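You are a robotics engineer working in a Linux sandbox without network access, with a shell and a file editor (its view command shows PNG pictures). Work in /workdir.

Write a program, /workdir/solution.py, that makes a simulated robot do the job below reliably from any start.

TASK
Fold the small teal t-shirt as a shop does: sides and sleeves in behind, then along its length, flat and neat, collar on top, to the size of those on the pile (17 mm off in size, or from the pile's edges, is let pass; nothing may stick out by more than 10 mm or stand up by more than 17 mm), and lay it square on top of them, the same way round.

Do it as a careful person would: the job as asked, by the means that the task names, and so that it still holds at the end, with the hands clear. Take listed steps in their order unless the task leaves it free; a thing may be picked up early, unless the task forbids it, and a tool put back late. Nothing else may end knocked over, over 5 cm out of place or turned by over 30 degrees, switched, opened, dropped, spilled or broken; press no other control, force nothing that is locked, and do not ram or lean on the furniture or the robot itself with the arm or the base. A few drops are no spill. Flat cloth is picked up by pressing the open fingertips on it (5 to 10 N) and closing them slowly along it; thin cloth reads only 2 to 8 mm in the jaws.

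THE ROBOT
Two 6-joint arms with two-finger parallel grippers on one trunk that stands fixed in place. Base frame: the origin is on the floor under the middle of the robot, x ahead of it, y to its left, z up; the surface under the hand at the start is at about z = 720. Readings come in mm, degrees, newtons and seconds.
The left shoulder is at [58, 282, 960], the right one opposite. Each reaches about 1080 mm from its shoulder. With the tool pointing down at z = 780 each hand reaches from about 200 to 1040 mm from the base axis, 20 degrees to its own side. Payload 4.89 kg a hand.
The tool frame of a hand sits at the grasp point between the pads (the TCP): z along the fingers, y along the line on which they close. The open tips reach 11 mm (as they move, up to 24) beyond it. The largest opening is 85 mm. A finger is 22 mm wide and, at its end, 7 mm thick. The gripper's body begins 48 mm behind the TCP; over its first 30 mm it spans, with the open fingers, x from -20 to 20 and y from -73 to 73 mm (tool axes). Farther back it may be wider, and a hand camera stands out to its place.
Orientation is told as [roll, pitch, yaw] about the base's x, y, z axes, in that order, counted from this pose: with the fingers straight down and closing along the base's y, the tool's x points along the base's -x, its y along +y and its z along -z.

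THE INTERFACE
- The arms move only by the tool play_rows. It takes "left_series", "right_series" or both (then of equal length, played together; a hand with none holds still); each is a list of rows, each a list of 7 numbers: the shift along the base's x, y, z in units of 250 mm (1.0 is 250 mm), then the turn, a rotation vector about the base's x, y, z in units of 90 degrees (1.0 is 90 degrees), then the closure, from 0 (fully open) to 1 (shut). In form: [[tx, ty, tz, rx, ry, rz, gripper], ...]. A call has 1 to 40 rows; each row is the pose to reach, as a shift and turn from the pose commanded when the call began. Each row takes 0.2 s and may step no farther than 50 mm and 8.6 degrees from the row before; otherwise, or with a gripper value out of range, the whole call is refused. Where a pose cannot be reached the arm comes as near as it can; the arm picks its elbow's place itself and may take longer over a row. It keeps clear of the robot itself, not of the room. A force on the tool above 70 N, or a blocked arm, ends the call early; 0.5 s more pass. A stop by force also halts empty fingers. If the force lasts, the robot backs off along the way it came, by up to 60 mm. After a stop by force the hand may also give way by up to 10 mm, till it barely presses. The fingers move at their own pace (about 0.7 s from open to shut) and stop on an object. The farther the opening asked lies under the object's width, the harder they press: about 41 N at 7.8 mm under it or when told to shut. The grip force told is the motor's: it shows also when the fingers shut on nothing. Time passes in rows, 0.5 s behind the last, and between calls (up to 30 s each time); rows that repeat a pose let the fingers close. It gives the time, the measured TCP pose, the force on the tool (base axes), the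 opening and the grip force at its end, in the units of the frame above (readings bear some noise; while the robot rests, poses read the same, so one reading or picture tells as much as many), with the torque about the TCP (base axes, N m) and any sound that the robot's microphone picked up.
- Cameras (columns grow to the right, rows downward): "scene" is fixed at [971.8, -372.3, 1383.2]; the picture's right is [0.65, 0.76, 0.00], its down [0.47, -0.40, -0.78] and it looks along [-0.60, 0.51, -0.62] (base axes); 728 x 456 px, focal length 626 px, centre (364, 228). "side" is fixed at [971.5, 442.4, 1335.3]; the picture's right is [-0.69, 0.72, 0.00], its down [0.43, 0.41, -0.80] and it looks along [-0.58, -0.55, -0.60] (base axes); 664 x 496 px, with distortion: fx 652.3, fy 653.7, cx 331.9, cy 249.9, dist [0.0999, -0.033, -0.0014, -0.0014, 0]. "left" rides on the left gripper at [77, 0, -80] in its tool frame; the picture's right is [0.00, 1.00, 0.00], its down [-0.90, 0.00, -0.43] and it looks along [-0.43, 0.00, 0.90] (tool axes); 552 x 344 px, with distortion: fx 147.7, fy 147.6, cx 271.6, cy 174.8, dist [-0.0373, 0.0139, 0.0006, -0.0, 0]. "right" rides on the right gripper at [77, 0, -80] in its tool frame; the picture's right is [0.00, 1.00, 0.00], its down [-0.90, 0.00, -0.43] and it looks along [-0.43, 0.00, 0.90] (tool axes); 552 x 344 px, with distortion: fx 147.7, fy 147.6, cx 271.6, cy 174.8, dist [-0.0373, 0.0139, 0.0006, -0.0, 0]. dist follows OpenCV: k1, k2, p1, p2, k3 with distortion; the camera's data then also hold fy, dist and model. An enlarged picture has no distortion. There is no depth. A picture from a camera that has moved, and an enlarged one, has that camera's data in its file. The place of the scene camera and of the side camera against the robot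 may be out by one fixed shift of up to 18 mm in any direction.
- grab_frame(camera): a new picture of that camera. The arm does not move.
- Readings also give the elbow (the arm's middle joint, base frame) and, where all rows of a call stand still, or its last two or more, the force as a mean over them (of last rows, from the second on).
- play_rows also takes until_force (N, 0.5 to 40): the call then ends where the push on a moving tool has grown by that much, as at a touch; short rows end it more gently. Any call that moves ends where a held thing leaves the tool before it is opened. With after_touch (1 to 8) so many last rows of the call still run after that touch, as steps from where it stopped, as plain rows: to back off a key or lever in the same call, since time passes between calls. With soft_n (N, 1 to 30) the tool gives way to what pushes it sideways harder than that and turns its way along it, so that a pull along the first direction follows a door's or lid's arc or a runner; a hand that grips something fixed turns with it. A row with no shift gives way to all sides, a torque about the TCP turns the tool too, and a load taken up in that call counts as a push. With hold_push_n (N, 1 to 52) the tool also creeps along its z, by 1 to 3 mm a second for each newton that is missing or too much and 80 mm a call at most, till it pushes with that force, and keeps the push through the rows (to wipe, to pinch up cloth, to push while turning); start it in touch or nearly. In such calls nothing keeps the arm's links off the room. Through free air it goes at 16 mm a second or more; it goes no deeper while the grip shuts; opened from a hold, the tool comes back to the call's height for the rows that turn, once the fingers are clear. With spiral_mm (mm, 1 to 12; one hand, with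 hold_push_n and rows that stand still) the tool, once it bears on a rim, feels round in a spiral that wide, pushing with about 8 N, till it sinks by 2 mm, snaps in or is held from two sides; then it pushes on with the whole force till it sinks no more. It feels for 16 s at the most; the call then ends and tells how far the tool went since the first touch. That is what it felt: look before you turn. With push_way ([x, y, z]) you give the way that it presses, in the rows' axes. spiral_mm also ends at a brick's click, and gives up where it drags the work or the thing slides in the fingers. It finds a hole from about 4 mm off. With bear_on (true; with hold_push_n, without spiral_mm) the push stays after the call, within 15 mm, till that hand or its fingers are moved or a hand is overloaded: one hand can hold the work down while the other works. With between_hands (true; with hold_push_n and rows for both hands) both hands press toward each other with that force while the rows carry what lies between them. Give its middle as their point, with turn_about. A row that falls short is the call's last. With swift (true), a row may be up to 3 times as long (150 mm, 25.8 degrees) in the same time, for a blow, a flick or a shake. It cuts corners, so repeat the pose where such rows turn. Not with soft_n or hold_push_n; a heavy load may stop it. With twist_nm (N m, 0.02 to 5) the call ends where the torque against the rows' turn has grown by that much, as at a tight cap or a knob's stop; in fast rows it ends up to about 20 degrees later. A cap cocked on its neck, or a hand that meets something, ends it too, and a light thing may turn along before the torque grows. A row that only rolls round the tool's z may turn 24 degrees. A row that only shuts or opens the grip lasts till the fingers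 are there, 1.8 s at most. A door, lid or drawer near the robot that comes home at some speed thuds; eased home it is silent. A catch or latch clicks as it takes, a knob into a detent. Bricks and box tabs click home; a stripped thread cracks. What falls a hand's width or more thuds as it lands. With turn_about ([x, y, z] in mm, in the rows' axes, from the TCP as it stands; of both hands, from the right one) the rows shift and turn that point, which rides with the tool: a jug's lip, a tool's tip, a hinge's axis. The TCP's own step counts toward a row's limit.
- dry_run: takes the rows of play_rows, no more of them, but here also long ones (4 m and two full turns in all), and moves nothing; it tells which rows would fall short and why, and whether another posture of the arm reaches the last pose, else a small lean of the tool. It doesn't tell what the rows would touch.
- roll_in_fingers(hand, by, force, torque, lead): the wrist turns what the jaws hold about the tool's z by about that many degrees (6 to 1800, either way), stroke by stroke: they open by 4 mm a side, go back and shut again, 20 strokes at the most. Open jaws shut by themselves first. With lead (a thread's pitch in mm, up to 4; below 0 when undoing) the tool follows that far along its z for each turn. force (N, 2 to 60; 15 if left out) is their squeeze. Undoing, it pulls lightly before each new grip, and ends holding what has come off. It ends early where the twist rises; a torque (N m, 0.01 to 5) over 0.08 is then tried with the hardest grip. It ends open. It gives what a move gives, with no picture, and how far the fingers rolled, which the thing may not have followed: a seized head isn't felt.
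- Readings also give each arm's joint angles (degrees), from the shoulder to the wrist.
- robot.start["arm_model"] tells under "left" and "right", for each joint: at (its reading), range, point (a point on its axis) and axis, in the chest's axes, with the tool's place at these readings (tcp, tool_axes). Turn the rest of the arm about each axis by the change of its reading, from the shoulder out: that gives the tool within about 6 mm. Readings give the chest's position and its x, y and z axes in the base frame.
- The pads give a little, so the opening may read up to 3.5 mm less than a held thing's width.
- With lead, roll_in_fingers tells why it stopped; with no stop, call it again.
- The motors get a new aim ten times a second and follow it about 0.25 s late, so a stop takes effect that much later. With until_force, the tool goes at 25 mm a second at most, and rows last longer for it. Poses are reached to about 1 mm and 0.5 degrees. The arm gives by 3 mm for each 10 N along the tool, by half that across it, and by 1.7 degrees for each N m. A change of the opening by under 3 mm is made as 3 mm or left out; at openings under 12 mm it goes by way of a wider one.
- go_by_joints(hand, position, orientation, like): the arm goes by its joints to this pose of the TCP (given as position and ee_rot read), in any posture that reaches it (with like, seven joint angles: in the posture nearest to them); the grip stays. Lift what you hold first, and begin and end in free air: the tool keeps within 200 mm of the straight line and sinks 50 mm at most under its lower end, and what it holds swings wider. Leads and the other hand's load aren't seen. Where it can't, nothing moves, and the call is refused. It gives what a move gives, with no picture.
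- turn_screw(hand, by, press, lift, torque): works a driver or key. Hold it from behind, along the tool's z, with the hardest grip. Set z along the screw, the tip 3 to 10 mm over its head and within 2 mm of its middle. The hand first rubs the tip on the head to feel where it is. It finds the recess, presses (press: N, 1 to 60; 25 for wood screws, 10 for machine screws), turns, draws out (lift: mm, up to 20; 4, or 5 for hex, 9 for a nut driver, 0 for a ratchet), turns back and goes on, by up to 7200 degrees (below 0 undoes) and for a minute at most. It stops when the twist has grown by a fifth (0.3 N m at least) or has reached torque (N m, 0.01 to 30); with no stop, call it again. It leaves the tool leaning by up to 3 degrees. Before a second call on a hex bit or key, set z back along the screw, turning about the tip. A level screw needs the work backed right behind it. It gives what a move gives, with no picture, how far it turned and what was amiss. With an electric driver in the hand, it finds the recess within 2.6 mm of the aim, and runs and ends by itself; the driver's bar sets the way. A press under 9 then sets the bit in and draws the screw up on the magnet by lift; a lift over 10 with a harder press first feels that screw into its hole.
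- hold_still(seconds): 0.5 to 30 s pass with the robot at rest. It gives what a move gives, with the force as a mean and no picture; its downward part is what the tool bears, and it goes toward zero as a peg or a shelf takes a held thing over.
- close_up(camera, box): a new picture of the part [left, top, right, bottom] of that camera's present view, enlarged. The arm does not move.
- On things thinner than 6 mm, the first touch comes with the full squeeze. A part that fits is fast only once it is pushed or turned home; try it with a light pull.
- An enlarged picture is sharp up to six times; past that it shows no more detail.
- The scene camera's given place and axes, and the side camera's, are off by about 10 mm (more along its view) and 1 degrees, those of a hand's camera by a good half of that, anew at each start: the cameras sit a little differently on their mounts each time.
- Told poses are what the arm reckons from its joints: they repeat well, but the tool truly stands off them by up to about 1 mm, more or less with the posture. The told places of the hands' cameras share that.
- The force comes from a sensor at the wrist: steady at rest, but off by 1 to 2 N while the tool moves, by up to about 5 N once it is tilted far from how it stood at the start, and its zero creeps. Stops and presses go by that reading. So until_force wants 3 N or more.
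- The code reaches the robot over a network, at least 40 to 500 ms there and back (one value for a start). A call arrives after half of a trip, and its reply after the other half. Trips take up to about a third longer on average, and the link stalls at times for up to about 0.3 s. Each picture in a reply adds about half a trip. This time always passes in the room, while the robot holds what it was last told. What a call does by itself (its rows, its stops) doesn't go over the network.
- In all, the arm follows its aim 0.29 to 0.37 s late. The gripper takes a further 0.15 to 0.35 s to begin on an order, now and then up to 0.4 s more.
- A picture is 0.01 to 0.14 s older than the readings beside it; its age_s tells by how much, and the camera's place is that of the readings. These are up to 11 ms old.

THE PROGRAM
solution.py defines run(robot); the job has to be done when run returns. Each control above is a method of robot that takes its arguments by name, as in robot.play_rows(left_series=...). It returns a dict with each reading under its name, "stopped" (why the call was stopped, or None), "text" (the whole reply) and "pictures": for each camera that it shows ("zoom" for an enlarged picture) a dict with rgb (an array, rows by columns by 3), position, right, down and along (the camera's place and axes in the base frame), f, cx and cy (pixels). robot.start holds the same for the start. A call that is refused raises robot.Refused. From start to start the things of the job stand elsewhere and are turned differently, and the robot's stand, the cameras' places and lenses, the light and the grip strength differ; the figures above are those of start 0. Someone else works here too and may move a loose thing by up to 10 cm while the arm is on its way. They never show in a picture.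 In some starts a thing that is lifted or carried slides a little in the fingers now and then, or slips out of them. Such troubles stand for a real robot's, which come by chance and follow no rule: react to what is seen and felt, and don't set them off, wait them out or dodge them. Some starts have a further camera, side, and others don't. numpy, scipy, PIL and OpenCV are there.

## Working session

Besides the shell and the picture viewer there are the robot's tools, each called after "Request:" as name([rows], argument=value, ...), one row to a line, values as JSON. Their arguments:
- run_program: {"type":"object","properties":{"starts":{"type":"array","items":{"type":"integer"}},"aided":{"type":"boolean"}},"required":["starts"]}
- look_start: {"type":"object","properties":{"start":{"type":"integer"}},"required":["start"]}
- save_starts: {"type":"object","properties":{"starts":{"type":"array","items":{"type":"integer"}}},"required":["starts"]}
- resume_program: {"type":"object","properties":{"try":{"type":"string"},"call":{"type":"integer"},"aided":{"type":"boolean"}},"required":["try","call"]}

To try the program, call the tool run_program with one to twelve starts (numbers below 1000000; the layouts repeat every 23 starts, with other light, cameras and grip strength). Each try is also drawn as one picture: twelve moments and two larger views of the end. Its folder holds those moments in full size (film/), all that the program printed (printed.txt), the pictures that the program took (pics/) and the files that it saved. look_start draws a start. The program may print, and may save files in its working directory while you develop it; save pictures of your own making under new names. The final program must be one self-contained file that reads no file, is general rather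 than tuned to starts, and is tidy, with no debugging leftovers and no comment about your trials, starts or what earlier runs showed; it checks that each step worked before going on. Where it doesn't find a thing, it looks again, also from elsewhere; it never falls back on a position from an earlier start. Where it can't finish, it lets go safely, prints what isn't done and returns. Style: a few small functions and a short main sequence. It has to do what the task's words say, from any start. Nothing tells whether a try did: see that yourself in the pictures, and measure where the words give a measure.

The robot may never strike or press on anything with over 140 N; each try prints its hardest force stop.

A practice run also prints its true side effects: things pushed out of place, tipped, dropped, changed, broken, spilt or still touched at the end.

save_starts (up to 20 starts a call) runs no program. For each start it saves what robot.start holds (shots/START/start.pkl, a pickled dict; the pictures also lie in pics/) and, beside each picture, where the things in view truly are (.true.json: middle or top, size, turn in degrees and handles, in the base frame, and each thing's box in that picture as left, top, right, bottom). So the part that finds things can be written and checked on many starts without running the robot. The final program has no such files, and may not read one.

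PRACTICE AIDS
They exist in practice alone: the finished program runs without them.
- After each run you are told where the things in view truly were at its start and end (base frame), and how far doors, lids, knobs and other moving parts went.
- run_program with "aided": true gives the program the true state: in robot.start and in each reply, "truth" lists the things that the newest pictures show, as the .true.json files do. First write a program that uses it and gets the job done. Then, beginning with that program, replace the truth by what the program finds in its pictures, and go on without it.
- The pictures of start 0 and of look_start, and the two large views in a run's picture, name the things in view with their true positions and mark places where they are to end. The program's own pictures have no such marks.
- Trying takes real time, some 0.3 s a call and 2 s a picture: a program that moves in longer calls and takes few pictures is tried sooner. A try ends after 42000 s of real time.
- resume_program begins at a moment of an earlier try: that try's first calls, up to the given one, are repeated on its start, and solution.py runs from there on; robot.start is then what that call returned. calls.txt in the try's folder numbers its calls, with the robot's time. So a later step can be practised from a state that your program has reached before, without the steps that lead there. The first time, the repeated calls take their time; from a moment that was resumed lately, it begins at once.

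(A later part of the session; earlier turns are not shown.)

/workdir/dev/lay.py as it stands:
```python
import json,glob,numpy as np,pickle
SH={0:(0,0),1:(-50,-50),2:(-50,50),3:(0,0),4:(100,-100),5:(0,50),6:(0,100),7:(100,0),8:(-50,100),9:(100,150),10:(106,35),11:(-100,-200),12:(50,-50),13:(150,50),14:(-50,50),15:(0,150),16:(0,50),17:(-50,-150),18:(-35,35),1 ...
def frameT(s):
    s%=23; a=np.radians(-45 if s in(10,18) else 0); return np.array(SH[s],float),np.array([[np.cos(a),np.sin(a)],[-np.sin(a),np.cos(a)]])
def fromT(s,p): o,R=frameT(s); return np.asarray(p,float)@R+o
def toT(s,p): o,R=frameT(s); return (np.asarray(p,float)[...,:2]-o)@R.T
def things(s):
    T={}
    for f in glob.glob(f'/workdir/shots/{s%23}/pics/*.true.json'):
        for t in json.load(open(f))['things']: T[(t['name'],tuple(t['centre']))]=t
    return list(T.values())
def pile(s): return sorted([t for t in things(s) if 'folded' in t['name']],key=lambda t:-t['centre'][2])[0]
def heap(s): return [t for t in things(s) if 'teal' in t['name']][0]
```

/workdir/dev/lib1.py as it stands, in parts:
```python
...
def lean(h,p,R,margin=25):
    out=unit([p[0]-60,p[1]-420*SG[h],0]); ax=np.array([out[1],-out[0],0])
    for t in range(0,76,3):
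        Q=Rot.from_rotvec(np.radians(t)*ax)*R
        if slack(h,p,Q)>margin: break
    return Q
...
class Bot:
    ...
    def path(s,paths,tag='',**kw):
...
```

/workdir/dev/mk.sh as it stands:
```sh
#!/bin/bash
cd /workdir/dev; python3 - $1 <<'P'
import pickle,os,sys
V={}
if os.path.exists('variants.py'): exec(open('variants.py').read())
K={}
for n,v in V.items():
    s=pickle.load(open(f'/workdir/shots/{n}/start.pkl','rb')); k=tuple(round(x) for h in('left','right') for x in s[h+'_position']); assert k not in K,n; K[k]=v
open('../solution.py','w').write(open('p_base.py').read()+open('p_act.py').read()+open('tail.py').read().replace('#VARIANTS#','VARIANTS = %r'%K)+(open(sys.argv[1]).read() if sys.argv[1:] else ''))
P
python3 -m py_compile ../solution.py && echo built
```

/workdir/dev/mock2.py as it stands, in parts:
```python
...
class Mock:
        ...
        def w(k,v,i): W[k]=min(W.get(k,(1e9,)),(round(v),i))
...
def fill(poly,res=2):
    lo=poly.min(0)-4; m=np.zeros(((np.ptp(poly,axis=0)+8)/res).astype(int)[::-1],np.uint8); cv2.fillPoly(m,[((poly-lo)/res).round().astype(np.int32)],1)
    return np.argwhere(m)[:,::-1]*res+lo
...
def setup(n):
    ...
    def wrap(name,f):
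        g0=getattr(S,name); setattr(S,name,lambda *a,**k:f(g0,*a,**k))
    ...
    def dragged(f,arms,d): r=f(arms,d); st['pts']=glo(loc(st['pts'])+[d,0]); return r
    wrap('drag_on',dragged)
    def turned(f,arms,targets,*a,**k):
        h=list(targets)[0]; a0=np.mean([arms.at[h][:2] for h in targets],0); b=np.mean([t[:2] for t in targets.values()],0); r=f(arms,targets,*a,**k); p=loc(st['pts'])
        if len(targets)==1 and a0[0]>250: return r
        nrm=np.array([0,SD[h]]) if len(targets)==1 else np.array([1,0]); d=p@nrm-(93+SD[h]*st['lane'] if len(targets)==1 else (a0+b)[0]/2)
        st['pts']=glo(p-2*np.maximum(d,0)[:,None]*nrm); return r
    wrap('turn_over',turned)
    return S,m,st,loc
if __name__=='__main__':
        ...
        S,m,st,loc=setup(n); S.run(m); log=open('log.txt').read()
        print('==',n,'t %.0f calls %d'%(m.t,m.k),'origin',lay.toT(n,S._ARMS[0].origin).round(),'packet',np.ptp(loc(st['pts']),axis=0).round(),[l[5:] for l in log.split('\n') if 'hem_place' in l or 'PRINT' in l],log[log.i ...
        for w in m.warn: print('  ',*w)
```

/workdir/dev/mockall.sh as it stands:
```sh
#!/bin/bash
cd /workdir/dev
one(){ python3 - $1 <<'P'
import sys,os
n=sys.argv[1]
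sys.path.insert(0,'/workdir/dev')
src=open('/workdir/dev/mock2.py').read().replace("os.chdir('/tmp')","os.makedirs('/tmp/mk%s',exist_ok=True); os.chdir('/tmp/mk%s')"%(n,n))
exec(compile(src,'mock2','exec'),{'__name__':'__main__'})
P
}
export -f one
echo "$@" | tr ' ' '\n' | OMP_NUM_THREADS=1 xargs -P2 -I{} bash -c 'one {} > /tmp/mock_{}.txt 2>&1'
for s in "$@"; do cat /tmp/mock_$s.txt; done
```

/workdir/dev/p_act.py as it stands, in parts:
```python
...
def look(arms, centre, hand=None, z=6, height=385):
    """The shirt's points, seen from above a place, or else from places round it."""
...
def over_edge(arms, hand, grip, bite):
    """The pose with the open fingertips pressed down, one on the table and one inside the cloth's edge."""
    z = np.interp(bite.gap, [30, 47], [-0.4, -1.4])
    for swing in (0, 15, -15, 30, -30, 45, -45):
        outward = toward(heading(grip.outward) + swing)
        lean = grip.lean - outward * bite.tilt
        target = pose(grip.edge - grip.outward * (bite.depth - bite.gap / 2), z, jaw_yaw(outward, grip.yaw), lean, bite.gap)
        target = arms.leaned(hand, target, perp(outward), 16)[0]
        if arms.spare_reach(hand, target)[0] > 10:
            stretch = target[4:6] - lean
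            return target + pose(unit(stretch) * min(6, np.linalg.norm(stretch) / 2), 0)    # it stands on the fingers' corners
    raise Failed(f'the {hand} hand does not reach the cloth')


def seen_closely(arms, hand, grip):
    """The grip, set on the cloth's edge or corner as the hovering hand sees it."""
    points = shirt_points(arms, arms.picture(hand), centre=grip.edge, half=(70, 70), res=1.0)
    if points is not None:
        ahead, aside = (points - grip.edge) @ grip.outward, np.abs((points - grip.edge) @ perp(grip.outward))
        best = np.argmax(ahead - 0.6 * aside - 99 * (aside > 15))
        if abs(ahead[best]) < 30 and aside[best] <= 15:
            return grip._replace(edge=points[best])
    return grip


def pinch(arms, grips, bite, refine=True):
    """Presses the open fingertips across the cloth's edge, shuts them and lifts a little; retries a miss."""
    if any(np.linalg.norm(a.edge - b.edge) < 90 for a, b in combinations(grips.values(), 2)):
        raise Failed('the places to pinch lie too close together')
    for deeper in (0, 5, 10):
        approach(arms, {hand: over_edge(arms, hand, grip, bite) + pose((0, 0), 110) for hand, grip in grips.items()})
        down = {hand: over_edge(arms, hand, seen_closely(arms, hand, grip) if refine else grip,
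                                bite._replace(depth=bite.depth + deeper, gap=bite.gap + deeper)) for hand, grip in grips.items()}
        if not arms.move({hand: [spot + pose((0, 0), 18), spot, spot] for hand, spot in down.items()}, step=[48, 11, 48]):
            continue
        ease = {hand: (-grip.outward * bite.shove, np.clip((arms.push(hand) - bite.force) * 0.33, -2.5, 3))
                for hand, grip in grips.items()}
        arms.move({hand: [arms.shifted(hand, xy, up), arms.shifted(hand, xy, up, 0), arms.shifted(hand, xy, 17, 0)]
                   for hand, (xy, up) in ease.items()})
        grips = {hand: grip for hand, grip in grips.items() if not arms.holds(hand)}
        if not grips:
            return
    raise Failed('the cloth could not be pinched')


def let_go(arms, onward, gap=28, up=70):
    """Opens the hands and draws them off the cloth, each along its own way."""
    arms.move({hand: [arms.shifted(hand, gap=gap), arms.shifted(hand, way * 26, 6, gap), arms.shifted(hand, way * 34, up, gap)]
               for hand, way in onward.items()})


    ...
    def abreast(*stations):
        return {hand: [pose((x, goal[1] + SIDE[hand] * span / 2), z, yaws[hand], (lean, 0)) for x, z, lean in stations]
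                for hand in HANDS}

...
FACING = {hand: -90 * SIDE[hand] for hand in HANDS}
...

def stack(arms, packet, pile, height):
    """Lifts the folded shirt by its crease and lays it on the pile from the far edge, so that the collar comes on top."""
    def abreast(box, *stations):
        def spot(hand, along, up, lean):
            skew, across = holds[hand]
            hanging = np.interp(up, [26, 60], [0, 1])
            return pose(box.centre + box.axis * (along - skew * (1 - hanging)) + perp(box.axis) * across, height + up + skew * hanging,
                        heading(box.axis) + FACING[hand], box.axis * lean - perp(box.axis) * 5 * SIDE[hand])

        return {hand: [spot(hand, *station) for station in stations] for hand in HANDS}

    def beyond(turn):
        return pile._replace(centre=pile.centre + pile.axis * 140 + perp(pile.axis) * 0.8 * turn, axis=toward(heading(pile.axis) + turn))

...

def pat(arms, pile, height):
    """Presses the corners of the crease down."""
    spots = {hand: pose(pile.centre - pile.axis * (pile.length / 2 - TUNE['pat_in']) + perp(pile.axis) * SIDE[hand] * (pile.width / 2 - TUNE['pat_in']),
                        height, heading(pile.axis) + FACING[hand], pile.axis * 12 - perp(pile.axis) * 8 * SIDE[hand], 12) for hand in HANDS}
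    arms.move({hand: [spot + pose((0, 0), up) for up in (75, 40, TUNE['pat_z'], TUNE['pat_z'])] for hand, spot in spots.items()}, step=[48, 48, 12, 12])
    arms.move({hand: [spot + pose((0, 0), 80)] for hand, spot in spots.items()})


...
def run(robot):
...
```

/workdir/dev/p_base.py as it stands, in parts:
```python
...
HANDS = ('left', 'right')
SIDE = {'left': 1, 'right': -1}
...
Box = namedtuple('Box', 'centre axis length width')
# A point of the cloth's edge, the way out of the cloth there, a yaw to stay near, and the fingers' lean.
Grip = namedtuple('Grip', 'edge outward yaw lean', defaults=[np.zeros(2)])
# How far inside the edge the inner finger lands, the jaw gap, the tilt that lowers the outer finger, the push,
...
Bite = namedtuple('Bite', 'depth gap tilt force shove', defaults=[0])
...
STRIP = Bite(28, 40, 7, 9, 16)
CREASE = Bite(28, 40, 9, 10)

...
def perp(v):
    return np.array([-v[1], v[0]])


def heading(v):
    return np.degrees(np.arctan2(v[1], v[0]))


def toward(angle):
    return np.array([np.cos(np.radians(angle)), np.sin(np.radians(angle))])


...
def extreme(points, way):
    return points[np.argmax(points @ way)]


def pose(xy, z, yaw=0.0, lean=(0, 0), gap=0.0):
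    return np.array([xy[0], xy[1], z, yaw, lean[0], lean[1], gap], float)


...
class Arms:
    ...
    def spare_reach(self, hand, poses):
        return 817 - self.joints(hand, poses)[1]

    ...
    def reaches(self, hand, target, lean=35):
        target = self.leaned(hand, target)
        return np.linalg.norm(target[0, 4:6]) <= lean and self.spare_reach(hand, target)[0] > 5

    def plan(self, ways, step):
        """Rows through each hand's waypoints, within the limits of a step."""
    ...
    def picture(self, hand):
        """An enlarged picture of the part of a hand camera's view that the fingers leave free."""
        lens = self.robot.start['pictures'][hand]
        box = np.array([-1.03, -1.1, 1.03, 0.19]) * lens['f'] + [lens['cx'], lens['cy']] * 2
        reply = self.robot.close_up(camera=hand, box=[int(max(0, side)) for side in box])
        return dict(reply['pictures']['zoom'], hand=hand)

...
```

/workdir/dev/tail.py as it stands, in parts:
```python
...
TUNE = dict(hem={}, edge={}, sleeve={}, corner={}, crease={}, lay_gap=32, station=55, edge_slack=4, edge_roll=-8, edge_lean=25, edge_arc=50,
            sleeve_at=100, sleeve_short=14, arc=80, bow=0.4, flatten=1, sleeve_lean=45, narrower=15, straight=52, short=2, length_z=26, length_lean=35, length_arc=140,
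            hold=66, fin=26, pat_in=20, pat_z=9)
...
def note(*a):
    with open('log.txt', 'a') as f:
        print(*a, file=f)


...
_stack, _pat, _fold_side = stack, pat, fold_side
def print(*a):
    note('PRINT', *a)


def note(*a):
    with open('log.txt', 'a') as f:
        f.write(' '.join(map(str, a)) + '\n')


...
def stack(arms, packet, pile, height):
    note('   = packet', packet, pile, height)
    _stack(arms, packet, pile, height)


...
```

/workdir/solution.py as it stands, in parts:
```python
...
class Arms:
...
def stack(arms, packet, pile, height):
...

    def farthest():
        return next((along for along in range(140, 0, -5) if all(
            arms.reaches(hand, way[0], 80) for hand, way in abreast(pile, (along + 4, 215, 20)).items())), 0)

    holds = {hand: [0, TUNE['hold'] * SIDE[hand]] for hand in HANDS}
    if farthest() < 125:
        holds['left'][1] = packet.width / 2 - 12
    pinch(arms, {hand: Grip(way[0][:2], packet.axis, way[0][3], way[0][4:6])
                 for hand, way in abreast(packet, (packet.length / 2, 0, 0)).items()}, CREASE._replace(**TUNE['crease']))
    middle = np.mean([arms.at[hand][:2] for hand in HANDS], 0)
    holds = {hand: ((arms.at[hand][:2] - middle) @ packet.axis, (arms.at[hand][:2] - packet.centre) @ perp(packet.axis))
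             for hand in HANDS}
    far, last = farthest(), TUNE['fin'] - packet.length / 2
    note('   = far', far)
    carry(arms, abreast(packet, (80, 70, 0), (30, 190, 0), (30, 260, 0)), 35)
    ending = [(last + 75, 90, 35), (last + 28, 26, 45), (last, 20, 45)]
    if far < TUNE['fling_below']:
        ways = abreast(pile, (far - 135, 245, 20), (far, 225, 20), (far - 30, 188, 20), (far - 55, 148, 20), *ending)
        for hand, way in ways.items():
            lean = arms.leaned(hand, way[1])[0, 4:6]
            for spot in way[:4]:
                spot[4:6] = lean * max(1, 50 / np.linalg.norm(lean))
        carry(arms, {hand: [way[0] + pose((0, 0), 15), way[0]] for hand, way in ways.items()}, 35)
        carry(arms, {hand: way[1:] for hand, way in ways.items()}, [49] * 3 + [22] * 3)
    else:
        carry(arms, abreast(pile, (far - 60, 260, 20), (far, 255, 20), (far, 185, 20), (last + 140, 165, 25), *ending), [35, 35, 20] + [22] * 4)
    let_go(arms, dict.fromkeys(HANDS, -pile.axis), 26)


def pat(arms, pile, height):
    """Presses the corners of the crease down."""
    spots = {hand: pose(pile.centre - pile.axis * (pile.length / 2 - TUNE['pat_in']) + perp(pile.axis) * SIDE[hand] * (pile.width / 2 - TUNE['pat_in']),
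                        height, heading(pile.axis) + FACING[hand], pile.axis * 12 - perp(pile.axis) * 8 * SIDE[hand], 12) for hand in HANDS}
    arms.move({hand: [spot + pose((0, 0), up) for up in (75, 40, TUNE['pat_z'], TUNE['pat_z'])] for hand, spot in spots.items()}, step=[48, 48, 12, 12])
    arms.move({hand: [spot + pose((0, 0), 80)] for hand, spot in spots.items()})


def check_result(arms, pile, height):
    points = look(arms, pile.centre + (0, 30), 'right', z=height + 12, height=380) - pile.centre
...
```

```bash
cd /workdir/dev; cat > variants.py <<'P'
V={7:dict(straight=0),8:dict(arc=100),12:dict(straight=0,arc=100),14:dict(straight=0),21:dict(arc=65),16:dict(arc=65,straight=44),20:dict(straight=0,bow=0.7)}
P
./mk.sh; ./mockall.sh 0 1 2 3 4 5 6 7 8 9 11 12 13 14 15 16 17 18 19 20 21 22 10 2>&1 | cut -c1-220
for d in ../runs/01[4678]_start*; do echo -n "$(basename $d): "; awk '/take_heap>pinch/{exit} /^      T /{print}' $d/log.txt | sed 's/.*neck//' | tail -3 | tr '\n' '|' ; echo; done | head -50
```

```text
built
== 0 t 223 calls 131 origin [430. 108.] packet [229. 186.] ['hem_place (470, -50)'] 
== 1 t 219 calls 139 origin [430. 134.] packet [229. 186.] ['hem_place (480, 0)'] 
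== 2 t 222 calls 137 origin [430.  95.] packet [229. 186.] ['hem_place (480, 0)'] 
   111 fold_length>let_go {'chest left': (17, 3)}
   112 fold_length>look>view_from>approach {'chest left': (17, 0)}
== 3 t 222 calls 133 origin [430.  94.] packet [229. 186.] ['hem_place (450, 0)'] 
== 4 t 224 calls 134 origin [430. 134.] packet [229. 186.] ['hem_place (390, 0)'] 
   47 spread>turn_by_hem>view_from>approach {'arms54': (14, 13)}
== 5 t 224 calls 132 origin [430. 134.] packet [229. 186.] ['hem_place (430, -30)'] 
   107 fold_length>let_go {'chest left': (16, 3)}
   108 fold_length>look>view_from>approach {'chest left': (16, 0)}
== 6 t 225 calls 133 origin [430. 134.] packet [229. 186.] ['hem_place (430, -20)'] 
== 7 t 229 calls 133 origin [430. 134.] packet [229. 186.] ['hem_place (430, -30)'] 
== 8 t 225 calls 133 origin [430. 123.] packet [229. 186.] ['hem_place (450, -40)'] 
   106 turn_over {'chest left': (18, 13)}
   107 fold_length>let_go {'chest left': (15, 3)}
   118 stack>stack {'wall right 1': (20, 33)}
== 9 t 237 calls 133 origin [430. 125.] packet [229. 186.] ['hem_place (390, -80)'] 
   118 stack>stack {'wall right 1': (14, 15)}
   126 pat>_stereo>view_from>approach {'wall right 1': (13, 4)}
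== 11 t 221 calls 143 origin [430. 134.] packet [229. 186.] ['hem_place (480, 0)'] 
   117 turn_over {'chest right': (17, 13)}
   118 fold_length>let_go {'chest right': (16, 3)}
   129 stack>stack {'short left': (-8, 28)}
== 12 t 225 calls 133 origin [430. 122.] packet [229. 186.] ['hem_place (430, -40)'] 
== 13 t 228 calls 133 origin [430. 134.] packet [229. 186.] ['hem_place (390, -60)'] 
   121 stack>stack>let_go {'arms53': (15, 2)}
== 14 t 224 calls 137 origin [430. 113.] packet [229. 186.] ['hem_place (470, -10)'] 
   128 pat>_stereo>view_from>approach {'wall right 2': (16, 18)}
== 15 t 234 calls 132 origin [430. 134.] packet [229. 186.] ['hem_place (420, 0)'] 
   21 open_up>take_heap>pinch>approach {'arms43': (17, 20)}
   118 stack>stack {'wall right 1': (14, 13)}
== 16 t 173 calls 101 origin [430. 134.] packet [439. 186.] ['hem_place (430, -30)', ' Not done: the places to pinch lie too close together'] 
== 17 t 218 calls 140 origin [430. 134.] packet [229. 186.] ['hem_place (450, 0)'] 
   51 spread>turn_by_hem>view_from>approach {'arms45': (17, 13)}
   113 fold_length>let_go {'chest left': (20, 1), 'chest right': (17, 1)}
   114 fold_length>look>view_from>approach {'chest right': (19, 0)}
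== 18 t 185 calls 113 origin [430. 134.] packet [439. 186.] ['hem_place (390, 0)', ' Not done: the left hand does not reach the cloth'] 
   24 hang_and_lay {'chest right': (17, 11)}
   25 hang_and_lay {'chest right': (17, 0)}
   31 hang_and_lay {'chest right': (16, 1)}
   39 hang_and_lay {'chest right': (18, 16)}
   40 hang_and_lay {'chest right': (19, 0)}
   61 spread>turn_by_hem {'arms70': (8, 3)}
   62 hang_and_lay {'chest right': (15, 4)}
   63 hang_and_lay {'chest right': (15, 0)}
   69 hang_and_lay {'chest right': (14, 1)}
   89 fold_side>fold_side {'arms30': (-3, 3)}
   90 fold_sides>fold_side>fold_side>let_go {'arms30': (-4, 2)}
   91 fold_sides>look>view_from>approach {'arms30': (-4, 0)}
== 19 t 222 calls 134 origin [430. 100.] packet [229. 186.] ['hem_place (480, 0)'] 
   47 spread>turn_by_hem>view_from>approach {'arms35': (17, 12), 'arms45': (13, 13)}
   118 stack>stack {'short left': (1, 24)}
== 20 t 228 calls 133 origin [430. 134.] packet [229. 186.] ['hem_place (390, -20)'] 
== 21 t 217 calls 139 origin [430. 134.] packet [229. 186.] ['hem_place (430, 0)'] 
   112 turn_over {'chest left': (17, 12)}
   113 fold_length>let_go {'chest left': (18, 2)}
== 22 t 223 calls 133 origin [430.  98.] packet [229. 186.] ['hem_place (430, -10)'] 
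   47 spread>turn_by_hem>view_from>approach {'arms54': (17, 13)}
   121 stack>stack>let_go {'arms43': (13, 3)}
== 10 t 164 calls 82 origin [430. 116.] packet [439. 486.] ['hem_place (390, 0)', ' Not done: the left hand does not reach the cloth'] 
014_start0:  [302, 109, 1] open 0.24 top 793.0| [298, 45, 1] open 0.24 top 793.0|
014_start1:  [267, 119, 1] open 0.24 top 793.0| [271, -4, 1] open 0.24 top 793.0|
014_start11:  [324, 102, 1] open 0.24 top 793.0| [314, 102, 1] open 0.24 top 793.0| [314, 24, 1] open 0.24 top 793.0|
014_start13:  [221, 116, 1] open 0.24 top 793.0| [220, 22, 1] open 0.24 top 793.0|
014_start15:  [240, 107, 1] open 0.24 top 793.0| [241, -29, 1] open 0.24 top 793.0|
014_start2:  [299, 99, 1] open 0.24 top 793.0| [304, 14, 1] open 0.24 top 793.0|
014_start3:  [223, 115, 1] open 0.24 top 793.0| [219, 100, 1] open 0.24 top 793.0|
014_start4:  [224, 117, 1] open 0.24 top 793.0| [224, -10, 1] open 0.24 top 793.0|
014_start5:  [216, 104, 1] open 0.24 top 793.0| [221, -42, 1] open 0.24 top 793.0|
014_start6:  [273, 122, 1] open 0.24 top 793.0| [280, -4, 1] open 0.24 top 793.0|
014_start7:  [301, 108, 1] open 0.24 top 793.0| [297, 28, 1] open 0.24 top 793.0|
014_start9:  [327, 93, 1] open 0.24 top 793.0| [322, 94, 1] open 0.24 top 793.0| [322, 100, 1] open 0.24 top 793.0|
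016_start12:  [242, 120, 1] open 0.24 top 793.0| [239, 47, 1] open 0.24 top 793.0|
016_start13:  [221, 116, 1] open 0.24 top 793.0| [221, 24, 1] open 0.24 top 793.0|
016_start14:  [289, 109, 1] open 0.24 top 793.0| [290, -22, 1] open 0.24 top 793.0|
016_start16:  [230, 108, 1] open 0.24 top 793.0| [237, 68, 1] open 0.24 top 793.0|
016_start17:  [201, 104, 1] open 0.24 top 793.0| [199, 20, 1] open 0.24 top 793.0|
016_start19:  [640, 19, 1] open 0.24 top 793.0| [207, 110, 1] open 0.24 top 793.0| [209, 19, 1] open 0.24 top 793.0|
016_start2:  [299, 99, 1] open 0.24 top 793.0| [304, 0, 1] open 0.24 top 793.0|
016_start20:  [187, 110, 1] open 0.24 top 793.0| [184, 0, 1] open 0.24 top 793.0|
016_start21:  [310, 115, 1] open 0.24 top 793.0| [312, -4, 1] open 0.24 top 793.0|
016_start22:  [238, 111, 1] open 0.24 top 793.0| [237, 56, 1] open 0.24 top 793.0|
016_start7:  [301, 108, 1] open 0.24 top 793.0| [299, 28, 1] open 0.24 top 793.0|
016_start8:  [293, 117, 1] open 0.24 top 793.0| [298, 72, 1] open 0.24 top 793.0|
017_start0:  [302, 108, 1] open 0.24 top 793.0| [300, 108, 1] open 0.24 top 793.0| [300, 27, 1] open 0.24 top 793.0|
017_start1:  [267, 118, 1] open 0.24 top 793.0| [272, 118, 1] open 0.24 top 793.0| [272, -16, 1] open 0.24 top 793.0|
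017_start11:  [324, 102, 1] open 0.24 top 793.0| [314, 102, 1] open 0.24 top 793.0| [314, 24, 1] open 0.24 top 793.0|
017_start13:  [221, 116, 1] open 0.24 top 793.0| [220, 116, 1] open 0.24 top 793.0| [220, 22, 1] open 0.24 top 793.0|
017_start18:  [299, 104, 1] open 0.24 top 793.0| [302, 104, 1] open 0.24 top 793.0| [302, -6, 1] open 0.24 top 793.0|
017_start19:  [206, 108, 1] open 0.24 top 793.0| [208, 108, 1] open 0.24 top 793.0| [208, 19, 1] open 0.24 top 793.0|
017_start2:  [298, 99, 1] open 0.24 top 793.0| [306, 99, 1] open 0.24 top 793.0| [306, 1, 1] open 0.24 top 793.0|
017_start3:  [223, 115, 1] open 0.24 top 793.0| [219, 115, 1] open 0.24 top 793.0| [219, 86, 1] open 0.24 top 793.0|
017_start4:  [224, 117, 1] open 0.24 top 793.0| [225, 117, 1] open 0.24 top 793.0| [225, -15, 1] open 0.24 top 793.0|
017_start5:  [221, 104, 1] open 0.24 top 793.0| [221, 104, 1] open 0.24 top 793.0| [221, -40, 1] open 0.24 top 793.0|
017_start6:  [274, 121, 1] open 0.24 top 793.0| [281, 121, 1] open 0.24 top 793.0| [281, -5, 1] open 0.24 top 793.0|
017_start9:  [327, 93, 1] open 0.24 top 793.0| [322, 93, 1] open 0.24 top 793.0| [322, 86, 1] open 0.24 top 793.0|
018_start11:  [324, 102, 1] open 0.24 top 793.0| [314, 102, 1] open 0.24 top 793.0| [314, 24, 1] open 0.24 top 793.0|
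018_start12:  [243, 121, 1] open 0.24 top 793.0| [237, 121, 1] open 0.24 top 793.0| [237, 48, 1] open 0.24 top 793.0|
018_start14:  [289, 109, 1] open 0.24 top 793.0| [291, 109, 1] open 0.24 top 793.0| [291, -22, 1] open 0.24 top 793.0|
018_start15:  [240, 107, 1] open 0.24 top 793.0| [240, -29, 1] open 0.24 top 793.0|
018_start16:  [231, 106, 1] open 0.24 top 793.0| [238, 106, 1] open 0.24 top 793.0| [238, 68, 1] open 0.24 top 793.0|
018_start17:  [200, 103, 1] open 0.24 top 793.0| [198, 103, 1] open 0.24 top 793.0| [198, 19, 1] open 0.24 top 793.0|
018_start19:  [205, 108, 1] open 0.24 top 793.0| [207, 108, 1] open 0.24 top 793.0| [207, 19, 1] open 0.24 top 793.0|
018_start20:  [186, 109, 1] open 0.24 top 793.0| [183, 109, 1] open 0.24 top 793.0| [183, 1, 1] open 0.24 top 793.0|
018_start21:  [310, 115, 1] open 0.24 top 793.0| [312, 115, 1] open 0.24 top 793.0| [312, -2, 1] open 0.24 top 793.0|
018_start22:  [239, 111, 1] open 0.24 top 793.0| [238, 111, 1] open 0.24 top 793.0| [238, 54, 1] open 0.24 top 793.0|
018_start7:  [301, 104, 1] open 0.24 top 793.0| [298, 104, 1] open 0.24 top 793.0| [298, 26, 1] open 0.24 top 793.0|
018_start8:  [297, 114, 1] open 0.24 top 793.0| [298, 114, 1] open 0.24 top 793.0| [298, 73, 1] open 0.24 top 793.0|
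```

```bash
cd /workdir/dev; cat > m4.py <<'P'
import sys,os
from mock2 import *
for n in map(int,sys.argv[1:]):
    if os.path.exists('log.txt'): os.remove('log.txt')
    S,m,st,loc=setup(n)
    c0=S.carry
    def carry(arms,ways,*a):
        if len(ways)==2 and len(ways['left'])==7:
            rows=arms.plan(ways,*a)
            for i,(l,r) in enumerate(zip(rows['left'],rows['right'])):
                print(i,l[:6].round().astype(int),round(arms.spare_reach('left',l)[0]),r[:6].round().astype(int),round(arms.spare_reach('right',r)[0]))
            print([w[:6].round().astype(int).tolist() for w in ways['left']])
        c0(arms,ways,*a)
    S.carry=carry; S.run(m)
P
python3 m4.py 11
```

```text
0 [210  35 322 -88   1  -4] 189 [214 -94 322  92   1   6] 277
1 [223   4 322 -86   3  -4] 165 [ 231 -124  322   94    2    6] 279
2 [236 -26 322 -84   4  -3] 141 [ 249 -153  322   96    3    7] 280
3 [248 -57 322 -82   5  -2] 116 [ 266 -182  322   98    4    7] 278
4 [261 -87 322 -80   7  -1] 90 [ 283 -212  322  100    5    8] 275
5 [ 274 -118  322  -78    8   -1] 63 [ 300 -241  322  102    6    9] 270
6 [ 287 -148  322  -76    9    0] 36 [ 317 -270  322  104    7    9] 264
7 [ 300 -179  322  -74   11    0] 11 [ 334 -299  322  106    8   10] 255
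8 [ 312 -209  322  -72   16   -3] 10 [ 351 -328  322  108    9   11] 245
9 [ 325 -239  322  -70   21   -7] 11 [ 368 -357  322  110   10   11] 234
10 [ 338 -269  322  -68   26  -12] 11 [ 385 -387  322  112   11   12] 221
11 [ 350 -298  322  -66   31  -16] 11 [ 401 -414  322  114   12   12] 208
12 [ 360 -322  322  -65   36  -22] 11 [ 414 -437  322  115   13   11] 200
13 [ 369 -343  322  -63   40  -27] 11 [ 427 -458  322  117   14    9] 194
14 [ 376 -361  322  -62   44  -33] 11 [ 437 -475  322  118   16    8] 189
15 [ 382 -375  322  -61   49  -38] 10 [ 444 -488  322  119   16    7] 185
16 [ 385 -382  322  -61   53  -44] 10 [ 448 -496  322  119   17    6] 182
17 [ 390 -395  322  -60   56  -48] -1 [ 455 -508  322  120   18    5] 179
18 [ 393 -394  322  -60   51  -52] 4 [ 458 -506  322  120   10    5] 141
19 [ 395 -392  322  -60   47  -55] 6 [ 460 -505  322  120    3    5] 103
20 [ 398 -391  321  -60   42  -59] 6 [ 463 -503  321  120   -4    4] 65
21 [ 401 -389  321  -60   37  -63] 4 [ 466 -502  321  120  -12    4] 29
22 [ 404 -387  321  -60   41  -59] 5 [ 469 -500  321  120   -6    5] 52
23 [ 408 -385  320  -60   46  -56] 4 [ 473 -498  320  120    1    5] 85
24 [ 412 -383  320  -60   51  -52] 2 [ 477 -495  320  120    8    6] 115
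25 [ 419 -379  319  -60   54  -49] -1 [ 484 -491  319  120   12    7] 127
26 [ 426 -374  319  -60   56  -48] -4 [ 491 -487  319  120   14    7] 134
27 [ 434 -370  318  -60   57  -47] -6 [ 499 -482  318  120   15    7] 135
28 [ 442 -365  317  -60   58  -46] -8 [ 507 -478  317  120   15    8] 125
29 [ 442 -365  306  -60   58  -45] -8 [ 507 -478  306  120   15    9] 129
30 [ 442 -365  296  -60   55  -48] -4 [ 507 -478  296  120   10    9] 112
31 [ 442 -365  286  -60   53  -50] -2 [ 507 -478  286  120    7    8] 99
32 [ 442 -365  277  -60   56  -48] -4 [ 507 -478  277  120   11    9] 122
33 [ 442 -365  267  -60   58  -46] -6 [ 507 -478  267  120   13   10] 138
34 [ 442 -365  257  -60   59  -45] -7 [ 507 -478  257  120   15   10] 149
35 [ 442 -365  247  -60   58  -46] -6 [ 507 -478  247  120   15    8] 154
36 [ 436 -366  245  -64   58  -46] -3 [ 492 -481  245  116   16    8] 175
37 [ 430 -368  242  -68   58  -46] 0 [ 476 -485  242  112   17    7] 196
38 [ 424 -369  240  -73   57  -46] 2 [ 461 -488  240  107   19    6] 217
39 [ 417 -371  237  -77   57  -47] 5 [ 445 -492  237  103   20    6] 239
40 [ 411 -372  235  -81   57  -47] 8 [ 429 -495  235   99   21    5] 260
41 [ 407 -373  234  -84   55  -44] 10 [ 421 -497  234   96   22    5] 271
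42 [ 403 -374  232  -87   51  -40] 10 [ 409 -500  232   93   23    4] 287
43 [ 397 -375  229  -91   49  -38] 10 [ 394 -503  229   89   24    3] 307
44 [ 390 -377  227  -95   47  -36] 10 [ 379 -506  227   85   25    3] 327
45 [ 379 -376  213  -95   45  -31] 10 [ 367 -505  213   85   27    3] 352
46 [ 368 -375  201  -95   44  -28] 11 [ 357 -504  201   85   29    2] 374
47 [ 357 -374  188  -95   43  -25] 10 [ 346 -503  188   85   30    2] 397
48 [ 347 -373  176  -95   42  -22] 11 [ 335 -502  176   85   32    2] 417
49 [ 336 -372  164  -95   42  -20] 11 [ 325 -502  164   85   34    2] 438
50 [ 326 -371  152  -95   41  -17] 11 [ 314 -501  152   85   35    2] 458
51 [ 314 -370  136  -95   42  -15] 13 [ 303 -500  136   85   38    2] 482
52 [ 302 -369  120  -95   43  -13] 15 [ 291 -499  120   85   40    1] 505
53 [ 291 -368  104  -95   44  -11] 15 [ 279 -498  104   85   43    1] 526
54 [ 279 -367   88  -95   44   -9] 15 [ 268 -497   88   85   45    1] 544
55 [ 265 -366   85  -95   44   -9] 23 [ 254 -495   85   85   45    1] 558
56 [ 251 -365   82  -95   44   -9] 29 [ 240 -494   82   85   45    1] 573
[[390, -395, 322, -60, 20, 6], [442, -365, 317, -60, 20, 6], [442, -365, 247, -60, 20, 6], [390, -377, 227, -95, 24, -7], [326, -371, 152, -95, 34, -8], [279, -367, 88, -95, 44, -9], [251, -365, 82, -95, 44, -9]]
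```

```bash
cd /workdir/dev; cat lay.py; cat > m5.py <<'P'
import sys,os,numpy as np,lay
from p_base import *
class R: pass
for n in range(23):
    B={h:lay.toT(n,np.array([60,420*s])) for h,s in SIDE.items()}
    pl=lay.pile(n); c=lay.toT(n,np.array(pl['centre'][:2])); e=lay.fromT(n,(530,0))-lay.fromT(n,(430,0)); ax=toward(pl['yaw']+90-heading(e)); ax*=np.sign(ax[0])
    L=c+ax*140+perp(ax)*66
    print(n,'L',B['left'].round(),'R',B['right'].round(),'pile',c.round(),round(heading(ax)),'dist far',round(np.linalg.norm(L-B['left'])),'near',round(np.linalg.norm(c-ax*88+perp(ax)*66-B['left'])))
P
python3 m5.py
```

```text
import json,glob,numpy as np,pickle
SH={0:(0,0),1:(-50,-50),2:(-50,50),3:(0,0),4:(100,-100),5:(0,50),6:(0,100),7:(100,0),8:(-50,100),9:(100,150),10:(106,35),11:(-100,-200),12:(50,-50),13:(150,50),14:(-50,50),15:(0,150),16:(0,50),17:(-50,-150),18:(-35,35),19:(0,-100),20:(100,50),21:(-50,-50),22:(50,-50)}
def frameT(s):
    s%=23; a=np.radians(-45 if s in(10,18) else 0); return np.array(SH[s],float),np.array([[np.cos(a),np.sin(a)],[-np.sin(a),np.cos(a)]])
def fromT(s,p): o,R=frameT(s); return np.asarray(p,float)@R+o
def toT(s,p): o,R=frameT(s); return (np.asarray(p,float)[...,:2]-o)@R.T
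def things(s):
    T={}
    for f in glob.glob(f'/workdir/shots/{s%23}/pics/*.true.json'):
        for t in json.load(open(f))['things']: T[(t['name'],tuple(t['centre']))]=t
    return list(T.values())
def pile(s): return sorted([t for t in things(s) if 'folded' in t['name']],key=lambda t:-t['centre'][2])[0]
def heap(s): return [t for t in things(s) if 'teal' in t['name']][0]
0 L [ 60. 420.] R [  60. -420.] pile [ 754. -290.] -7 dist far 1070 near 883
1 L [110. 470.] R [ 110. -370.] pile [ 605. -254.] -3 dist far 922 near 772
2 L [110. 370.] R [ 110. -470.] pile [ 644. -293.] 2 dist far 895 near 746
3 L [ 60. 420.] R [  60. -420.] pile [ 639. -298.] -4 dist far 980 near 814
4 L [-40. 520.] R [ -40. -320.] pile [ 657. -242.] -6 dist far 1103 near 923
5 L [ 60. 370.] R [  60. -470.] pile [ 769. -244.] -17 dist far 1046 near 831
6 L [ 60. 320.] R [  60. -520.] pile [ 756. -204.] -4 dist far 962 near 761
7 L [-40. 420.] R [ -40. -420.] pile [ 742. -223.] 9 dist far 1066 near 905
8 L [110. 320.] R [ 110. -520.] pile [ 736. -273.] 6 dist far 915 near 755
9 L [-40. 270.] R [ -40. -570.] pile [ 724. -280.] 11 dist far 1000 near 833
10 L [-305.  240.] R [ 289. -354.] pile [ 728. -285.] 9 dist far 1240 near 1048
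11 L [160. 620.] R [ 160. -220.] pile [ 763. -303.] -5 dist far 1147 near 997
12 L [ 10. 470.] R [  10. -370.] pile [ 702. -287.] 14 dist far 1046 near 927
13 L [-90. 370.] R [ -90. -470.] pile [ 657. -278.] 31 dist far 982 near 901
14 L [110. 370.] R [ 110. -470.] pile [ 623. -290.] 10 dist far 857 near 738
15 L [ 60. 270.] R [  60. -570.] pile [ 707. -229.] 33 dist far 816 near 728
16 L [ 60. 370.] R [  60. -470.] pile [ 690. -253.] 20 dist far 900 near 790
17 L [110. 570.] R [ 110. -270.] pile [ 689. -234.] -27 dist far 1092 near 883
18 L [-205.  339.] R [ 389. -255.] pile [ 716. -220.] 1 dist far 1168 near 968
19 L [ 60. 520.] R [  60. -320.] pile [ 757. -314.] -3 dist far 1143 near 979
20 L [-40. 370.] R [ -40. -470.] pile [ 667. -222.] -12 dist far 1022 near 814
21 L [110. 470.] R [ 110. -370.] pile [ 700. -243.] 0 dist far 975 near 819
22 L [ 10. 470.] R [  10. -370.] pile [ 633. -310.] 13 dist far 1011 near 902
```

```bash
cd /workdir/dev; python3 - <<'P'
s=open('p_act.py').read()
def rep(a,b):
    global s
    assert s.count(a)==1,(s.count(a),a)
    s=s.replace(a,b)
rep("z = np.interp(bite.gap, [30, 47], [-0.4, -1.4])","z = grip.level + np.interp(bite.gap, [30, 47], [-0.4, -1.4])")
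rep("arms.picture(hand), centre=grip.edge, half=(70, 70)","arms.picture(hand), grip.level + 6, centre=grip.edge, half=(70, 70)")
i=s.index("    def beyond(turn):");j=s.index("def pat(")
s=s[:i]+'''    def farthest():
        return next((along for along in range(140, -100, -5) if all(
            arms.reaches(hand, way[0], 80) for hand, way in abreast(pile, (along + 4, 230, 20)).items())), -100)

    holds = {hand: (0, TUNE['hold'] * SIDE[hand]) for hand in HANDS}
    pinch(arms, {hand: Grip(way[0][:2], packet.axis, way[0][3], way[0][4:6])
                 for hand, way in abreast(packet, (packet.length / 2, 0, 0)).items()}, CREASE._replace(**TUNE['crease']))
    middle = np.mean([arms.at[hand][:2] for hand in HANDS], 0)
    holds = {hand: ((arms.at[hand][:2] - middle) @ packet.axis, (arms.at[hand][:2] - packet.centre) @ perp(packet.axis))
             for hand in HANDS}
    carry(arms, abreast(packet, (80, 70, 0), (30, 190, 0), (30, 260, 0)), 35)
    far = farthest()
    short = 0 if far > pile.length / 2 + 10 else pile.length / 2 + 10 - far
    last = TUNE['fin'] - packet.length / 2 - short
    note('   = far', far)
    carry(arms, abreast(pile, (far - 60, 260, 20), (far, 255, 20), (far, 235 if short else 185, 20), (last + 140, 165, 25),
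                        (last + 75, 90, 35), (last + 28, 26, 45), (last, 20, 45)), [35, 35, 20] + [22] * 4)
    let_go(arms, dict.fromkeys(HANDS, -pile.axis), 26)
    return short > 0


def draw_on(arms, pile, height):
    """Draws a shirt that had to be laid too near to the pile's far edge, by the back of its neck."""
    for _ in range(2):
        points = look(arms, pile.centre + (0, 30), 'right', z=height + 12, height=380)
        along, across = (points - pile.centre) @ pile.axis, (points - pile.centre) @ perp(pile.axis)
        missing = pile.length / 2 - np.percentile(along, 99.9)
        if missing < 7:
            return
        middle = np.percentile(across[along > along.max() - 120], (2, 98)).mean()
        neck = extreme(points[np.abs(across - middle) < 6], pile.axis)
        pinch(arms, {'right': Grip(neck, pile.axis, heading(pile.axis) + FACING['right'], level=height - 2)}, NECK)
        goal = arms.at['right'][:2] + pile.axis * (missing - TUNE['drawn']) - perp(pile.axis) * middle
        carry(arms, {'right': [pose(goal, height + 14, arms.at['right'][3], pile.axis * -25)]}, 15)
        let_go(arms, {'right': pile.axis})


'''+s[j:]
rep("        stack(arms, packet, pile, height)\n","        if stack(arms, packet, pile, height):\n            draw_on(arms, pile, height)\n")
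open('p_act.py','w').write(s)
s=open('p_base.py').read()
rep("CREASE = Bite","NECK = Bite(28, 40, 7, 9, 12)\nCREASE = Bite")
rep("""a yaw to stay near, and the fingers' lean.
Grip = namedtuple('Grip', 'edge outward yaw lean', defaults=[np.zeros(2)])""","""a yaw to stay near, the fingers' lean,
# and the height of what the cloth lies on.
Grip = namedtuple('Grip', 'edge outward yaw lean level', defaults=[np.zeros(2), 0])""")
open('p_base.py','w').write(s)
s=open('tail.py').read()
rep("straight=52,","straight=52, drawn=4,")
rep("    _stack(arms, packet, pile, height)","    return _stack(arms, packet, pile, height)")
open('tail.py','w').write(s)
s=open('mock2.py').read()
rep("    return S,m,st,loc","""    def drawn(f,arms,p,h):
        st['pts']=glo(fill(np.array([p.centre+p.axis*(a*110-40)+S.perp(p.axis)*b*92 for a,b in((1,1),(1,-1),(-1,-1),(-1,1))]))); return f(arms,p,h)
    wrap('draw_on',drawn)
    return S,m,st,loc""")
rep("'hem_place' in l or","'hem_place' in l or '= far' in l or")
open('mock2.py','w').write(s)
P
cat > variants.py <<'P'
V={7:dict(straight=0),8:dict(arc=100),12:dict(straight=0,arc=100),18:dict(straight=0),21:dict(arc=65),16:dict(arc=65,straight=47),20:dict(straight=0,bow=0.7)}
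P
./mk.sh; ./mockall.sh 0 4 5 7 11 12 16 17 18 19 2>&1 | cut -c1-220
```

```text
built
== 0 t 223 calls 131 origin [430. 108.] packet [229. 186.] ['hem_place (470, -50)', 'far 140'] 
== 4 t 224 calls 134 origin [430. 134.] packet [229. 186.] ['hem_place (390, 0)', 'far 135'] 
   47 spread>turn_by_hem>view_from>approach {'arms54': (14, 13)}
== 5 t 224 calls 132 origin [430. 134.] packet [229. 186.] ['hem_place (430, -30)', 'far 140'] 
   107 fold_length>let_go {'chest left': (16, 3)}
   108 fold_length>look>view_from>approach {'chest left': (16, 0)}
== 7 t 229 calls 133 origin [430. 134.] packet [229. 186.] ['hem_place (430, -30)', 'far 140'] 
== 11 t 248 calls 160 origin [430. 134.] packet [236. 202.] ['hem_place (480, 0)', 'far 65'] 
   117 turn_over {'chest right': (17, 13)}
   118 fold_length>let_go {'chest right': (16, 3)}
   130 stack>stack {'arms43': (16, 5)}
   133 stack>stack>let_go {'arms43': (16, 0), 'arms30': (10, 2)}
   134 draw_on>look>view_from>approach {'arms30': (14, 0)}
== 12 t 225 calls 133 origin [430. 122.] packet [229. 186.] ['hem_place (430, -40)', 'far 140'] 
== 16 t 173 calls 101 origin [430. 134.] packet [439. 186.] ['hem_place (430, -30)', ' Not done: the places to pinch lie too close together'] 
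== 17 t 218 calls 140 origin [430. 134.] packet [229. 186.] ['hem_place (450, 0)', 'far 140'] 
   51 spread>turn_by_hem>view_from>approach {'arms45': (17, 13)}
   113 fold_length>let_go {'chest left': (20, 1), 'chest right': (17, 1)}
   114 fold_length>look>view_from>approach {'chest right': (19, 0)}
== 18 t 281 calls 162 origin [430. 134.] packet [224. 188.] ['hem_place (390, 0)', 'far 60'] 
   24 hang_and_lay {'chest right': (17, 11)}
   25 hang_and_lay {'chest right': (17, 0)}
   31 hang_and_lay {'chest right': (16, 1)}
   39 hang_and_lay {'chest right': (18, 16)}
   40 hang_and_lay {'chest right': (19, 0)}
   61 spread>turn_by_hem {'arms70': (8, 3)}
   62 hang_and_lay {'chest right': (15, 4)}
   63 hang_and_lay {'chest right': (15, 0)}
   69 hang_and_lay {'chest right': (14, 1)}
   89 fold_side>fold_side {'arms30': (-3, 3)}
   90 fold_sides>fold_side>fold_side>let_go {'arms30': (-4, 2)}
   91 fold_sides>look>view_from>approach {'arms30': (-4, 0)}
   118 turn_over {'chest right': (12, 15)}
   119 fold_length>let_go {'chest right': (10, 1)}
   130 stack>stack {'arms11': (-12, 8), 'arms30': (-7, 19)}
   131 stack>stack {'arms30': (16, 2), 'short near right': (113, 17)}
   151 pat>pat {'arms30': (4, 18)}
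   152 pat>pat {'arms30': (6, 0)}
   153 pat>_stereo>view_from>approach {'arms30': (15, 0)}
== 19 t 251 calls 150 origin [430. 100.] packet [230. 196.] ['hem_place (480, 0)', 'far 80'] 
   47 spread>turn_by_hem>view_from>approach {'arms35': (17, 12), 'arms45': (13, 13)}
```

```bash
cd /workdir/dev; python3 - <<'P'
s=open('p_act.py').read()
def rep(a,b):
    global s
    assert s.count(a)==1,(s.count(a),a)
    s=s.replace(a,b)
rep("a.edge - b.edge) < 90","a.edge - b.edge) < 80")
rep("""    holds = {hand: (0, TUNE['hold'] * SIDE[hand]) for hand in HANDS}
""","""    holds = {hand: (0, TUNE['hold'] * SIDE[hand]) for hand in HANDS}
    if farthest() < 130:
        holds['left'] = (0, packet.width / 2 - 12)
""")
open('p_act.py','w').write(s)
P
cat > variants.py <<'P'
V={7:dict(straight=0),8:dict(arc=100),12:dict(straight=0,arc=100),13:dict(straight=0),21:dict(arc=65),16:dict(arc=65,straight=47),20:dict(straight=0,bow=0.7)}
P
./mk.sh; ./mockall.sh 7 8 9 11 12 13 14 15 16 19 20 21 2>&1 | cut -c1-220
```

```text
built
== 7 t 229 calls 133 origin [430. 134.] packet [229. 186.] ['hem_place (430, -30)', 'far 140'] 
== 8 t 225 calls 133 origin [430. 123.] packet [229. 186.] ['hem_place (450, -40)', 'far 140'] 
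   106 turn_over {'chest left': (18, 13)}
   107 fold_length>let_go {'chest left': (15, 3)}
   118 stack>stack {'wall right 1': (20, 33)}
== 9 t 237 calls 133 origin [430. 125.] packet [229. 186.] ['hem_place (390, -80)', 'far 140'] 
   118 stack>stack {'wall right 1': (14, 15)}
   126 pat>_stereo>view_from>approach {'wall right 1': (13, 4)}
== 11 t 249 calls 160 origin [430. 134.] packet [236. 202.] ['hem_place (480, 0)', 'far 85'] 
   117 turn_over {'chest right': (17, 13)}
   118 fold_length>let_go {'chest right': (16, 3)}
   133 stack>stack>let_go {'arms30': (10, 2)}
   134 draw_on>look>view_from>approach {'arms30': (13, 0)}
== 12 t 225 calls 133 origin [430. 122.] packet [229. 186.] ['hem_place (430, -40)', 'far 140'] 
== 13 t 230 calls 133 origin [430. 134.] packet [229. 186.] ['hem_place (390, -60)', 'far 140'] 
   121 stack>stack>let_go {'arms53': (15, 2)}
== 14 t 223 calls 137 origin [430. 113.] packet [229. 186.] ['hem_place (470, -10)', 'far 140'] 
   111 fold_length>let_go {'chest left': (14, 3)}
   112 fold_length>look>view_from>approach {'chest left': (16, 10)}
   128 pat>_stereo>view_from>approach {'wall right 2': (16, 18)}
== 15 t 234 calls 132 origin [430. 134.] packet [229. 186.] ['hem_place (420, 0)', 'far 140'] 
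   21 open_up>take_heap>pinch>approach {'arms43': (17, 20)}
   118 stack>stack {'wall right 1': (14, 13)}
== 16 t 223 calls 133 origin [430. 134.] packet [229. 186.] ['hem_place (430, -30)', 'far 140'] 
   107 fold_length>let_go {'chest left': (17, 3)}
   108 fold_length>look>view_from>approach {'chest left': (17, 0)}
== 19 t 251 calls 150 origin [430. 100.] packet [230. 196.] ['hem_place (480, 0)', 'far 95'] 
   47 spread>turn_by_hem>view_from>approach {'arms35': (17, 12), 'arms45': (13, 13)}
== 20 t 228 calls 133 origin [430. 134.] packet [229. 186.] ['hem_place (390, -20)', 'far 140'] 
== 21 t 217 calls 139 origin [430. 134.] packet [229. 186.] ['hem_place (430, 0)', 'far 140'] 
   112 turn_over {'chest left': (17, 12)}
   113 fold_length>let_go {'chest left': (18, 2)}
```

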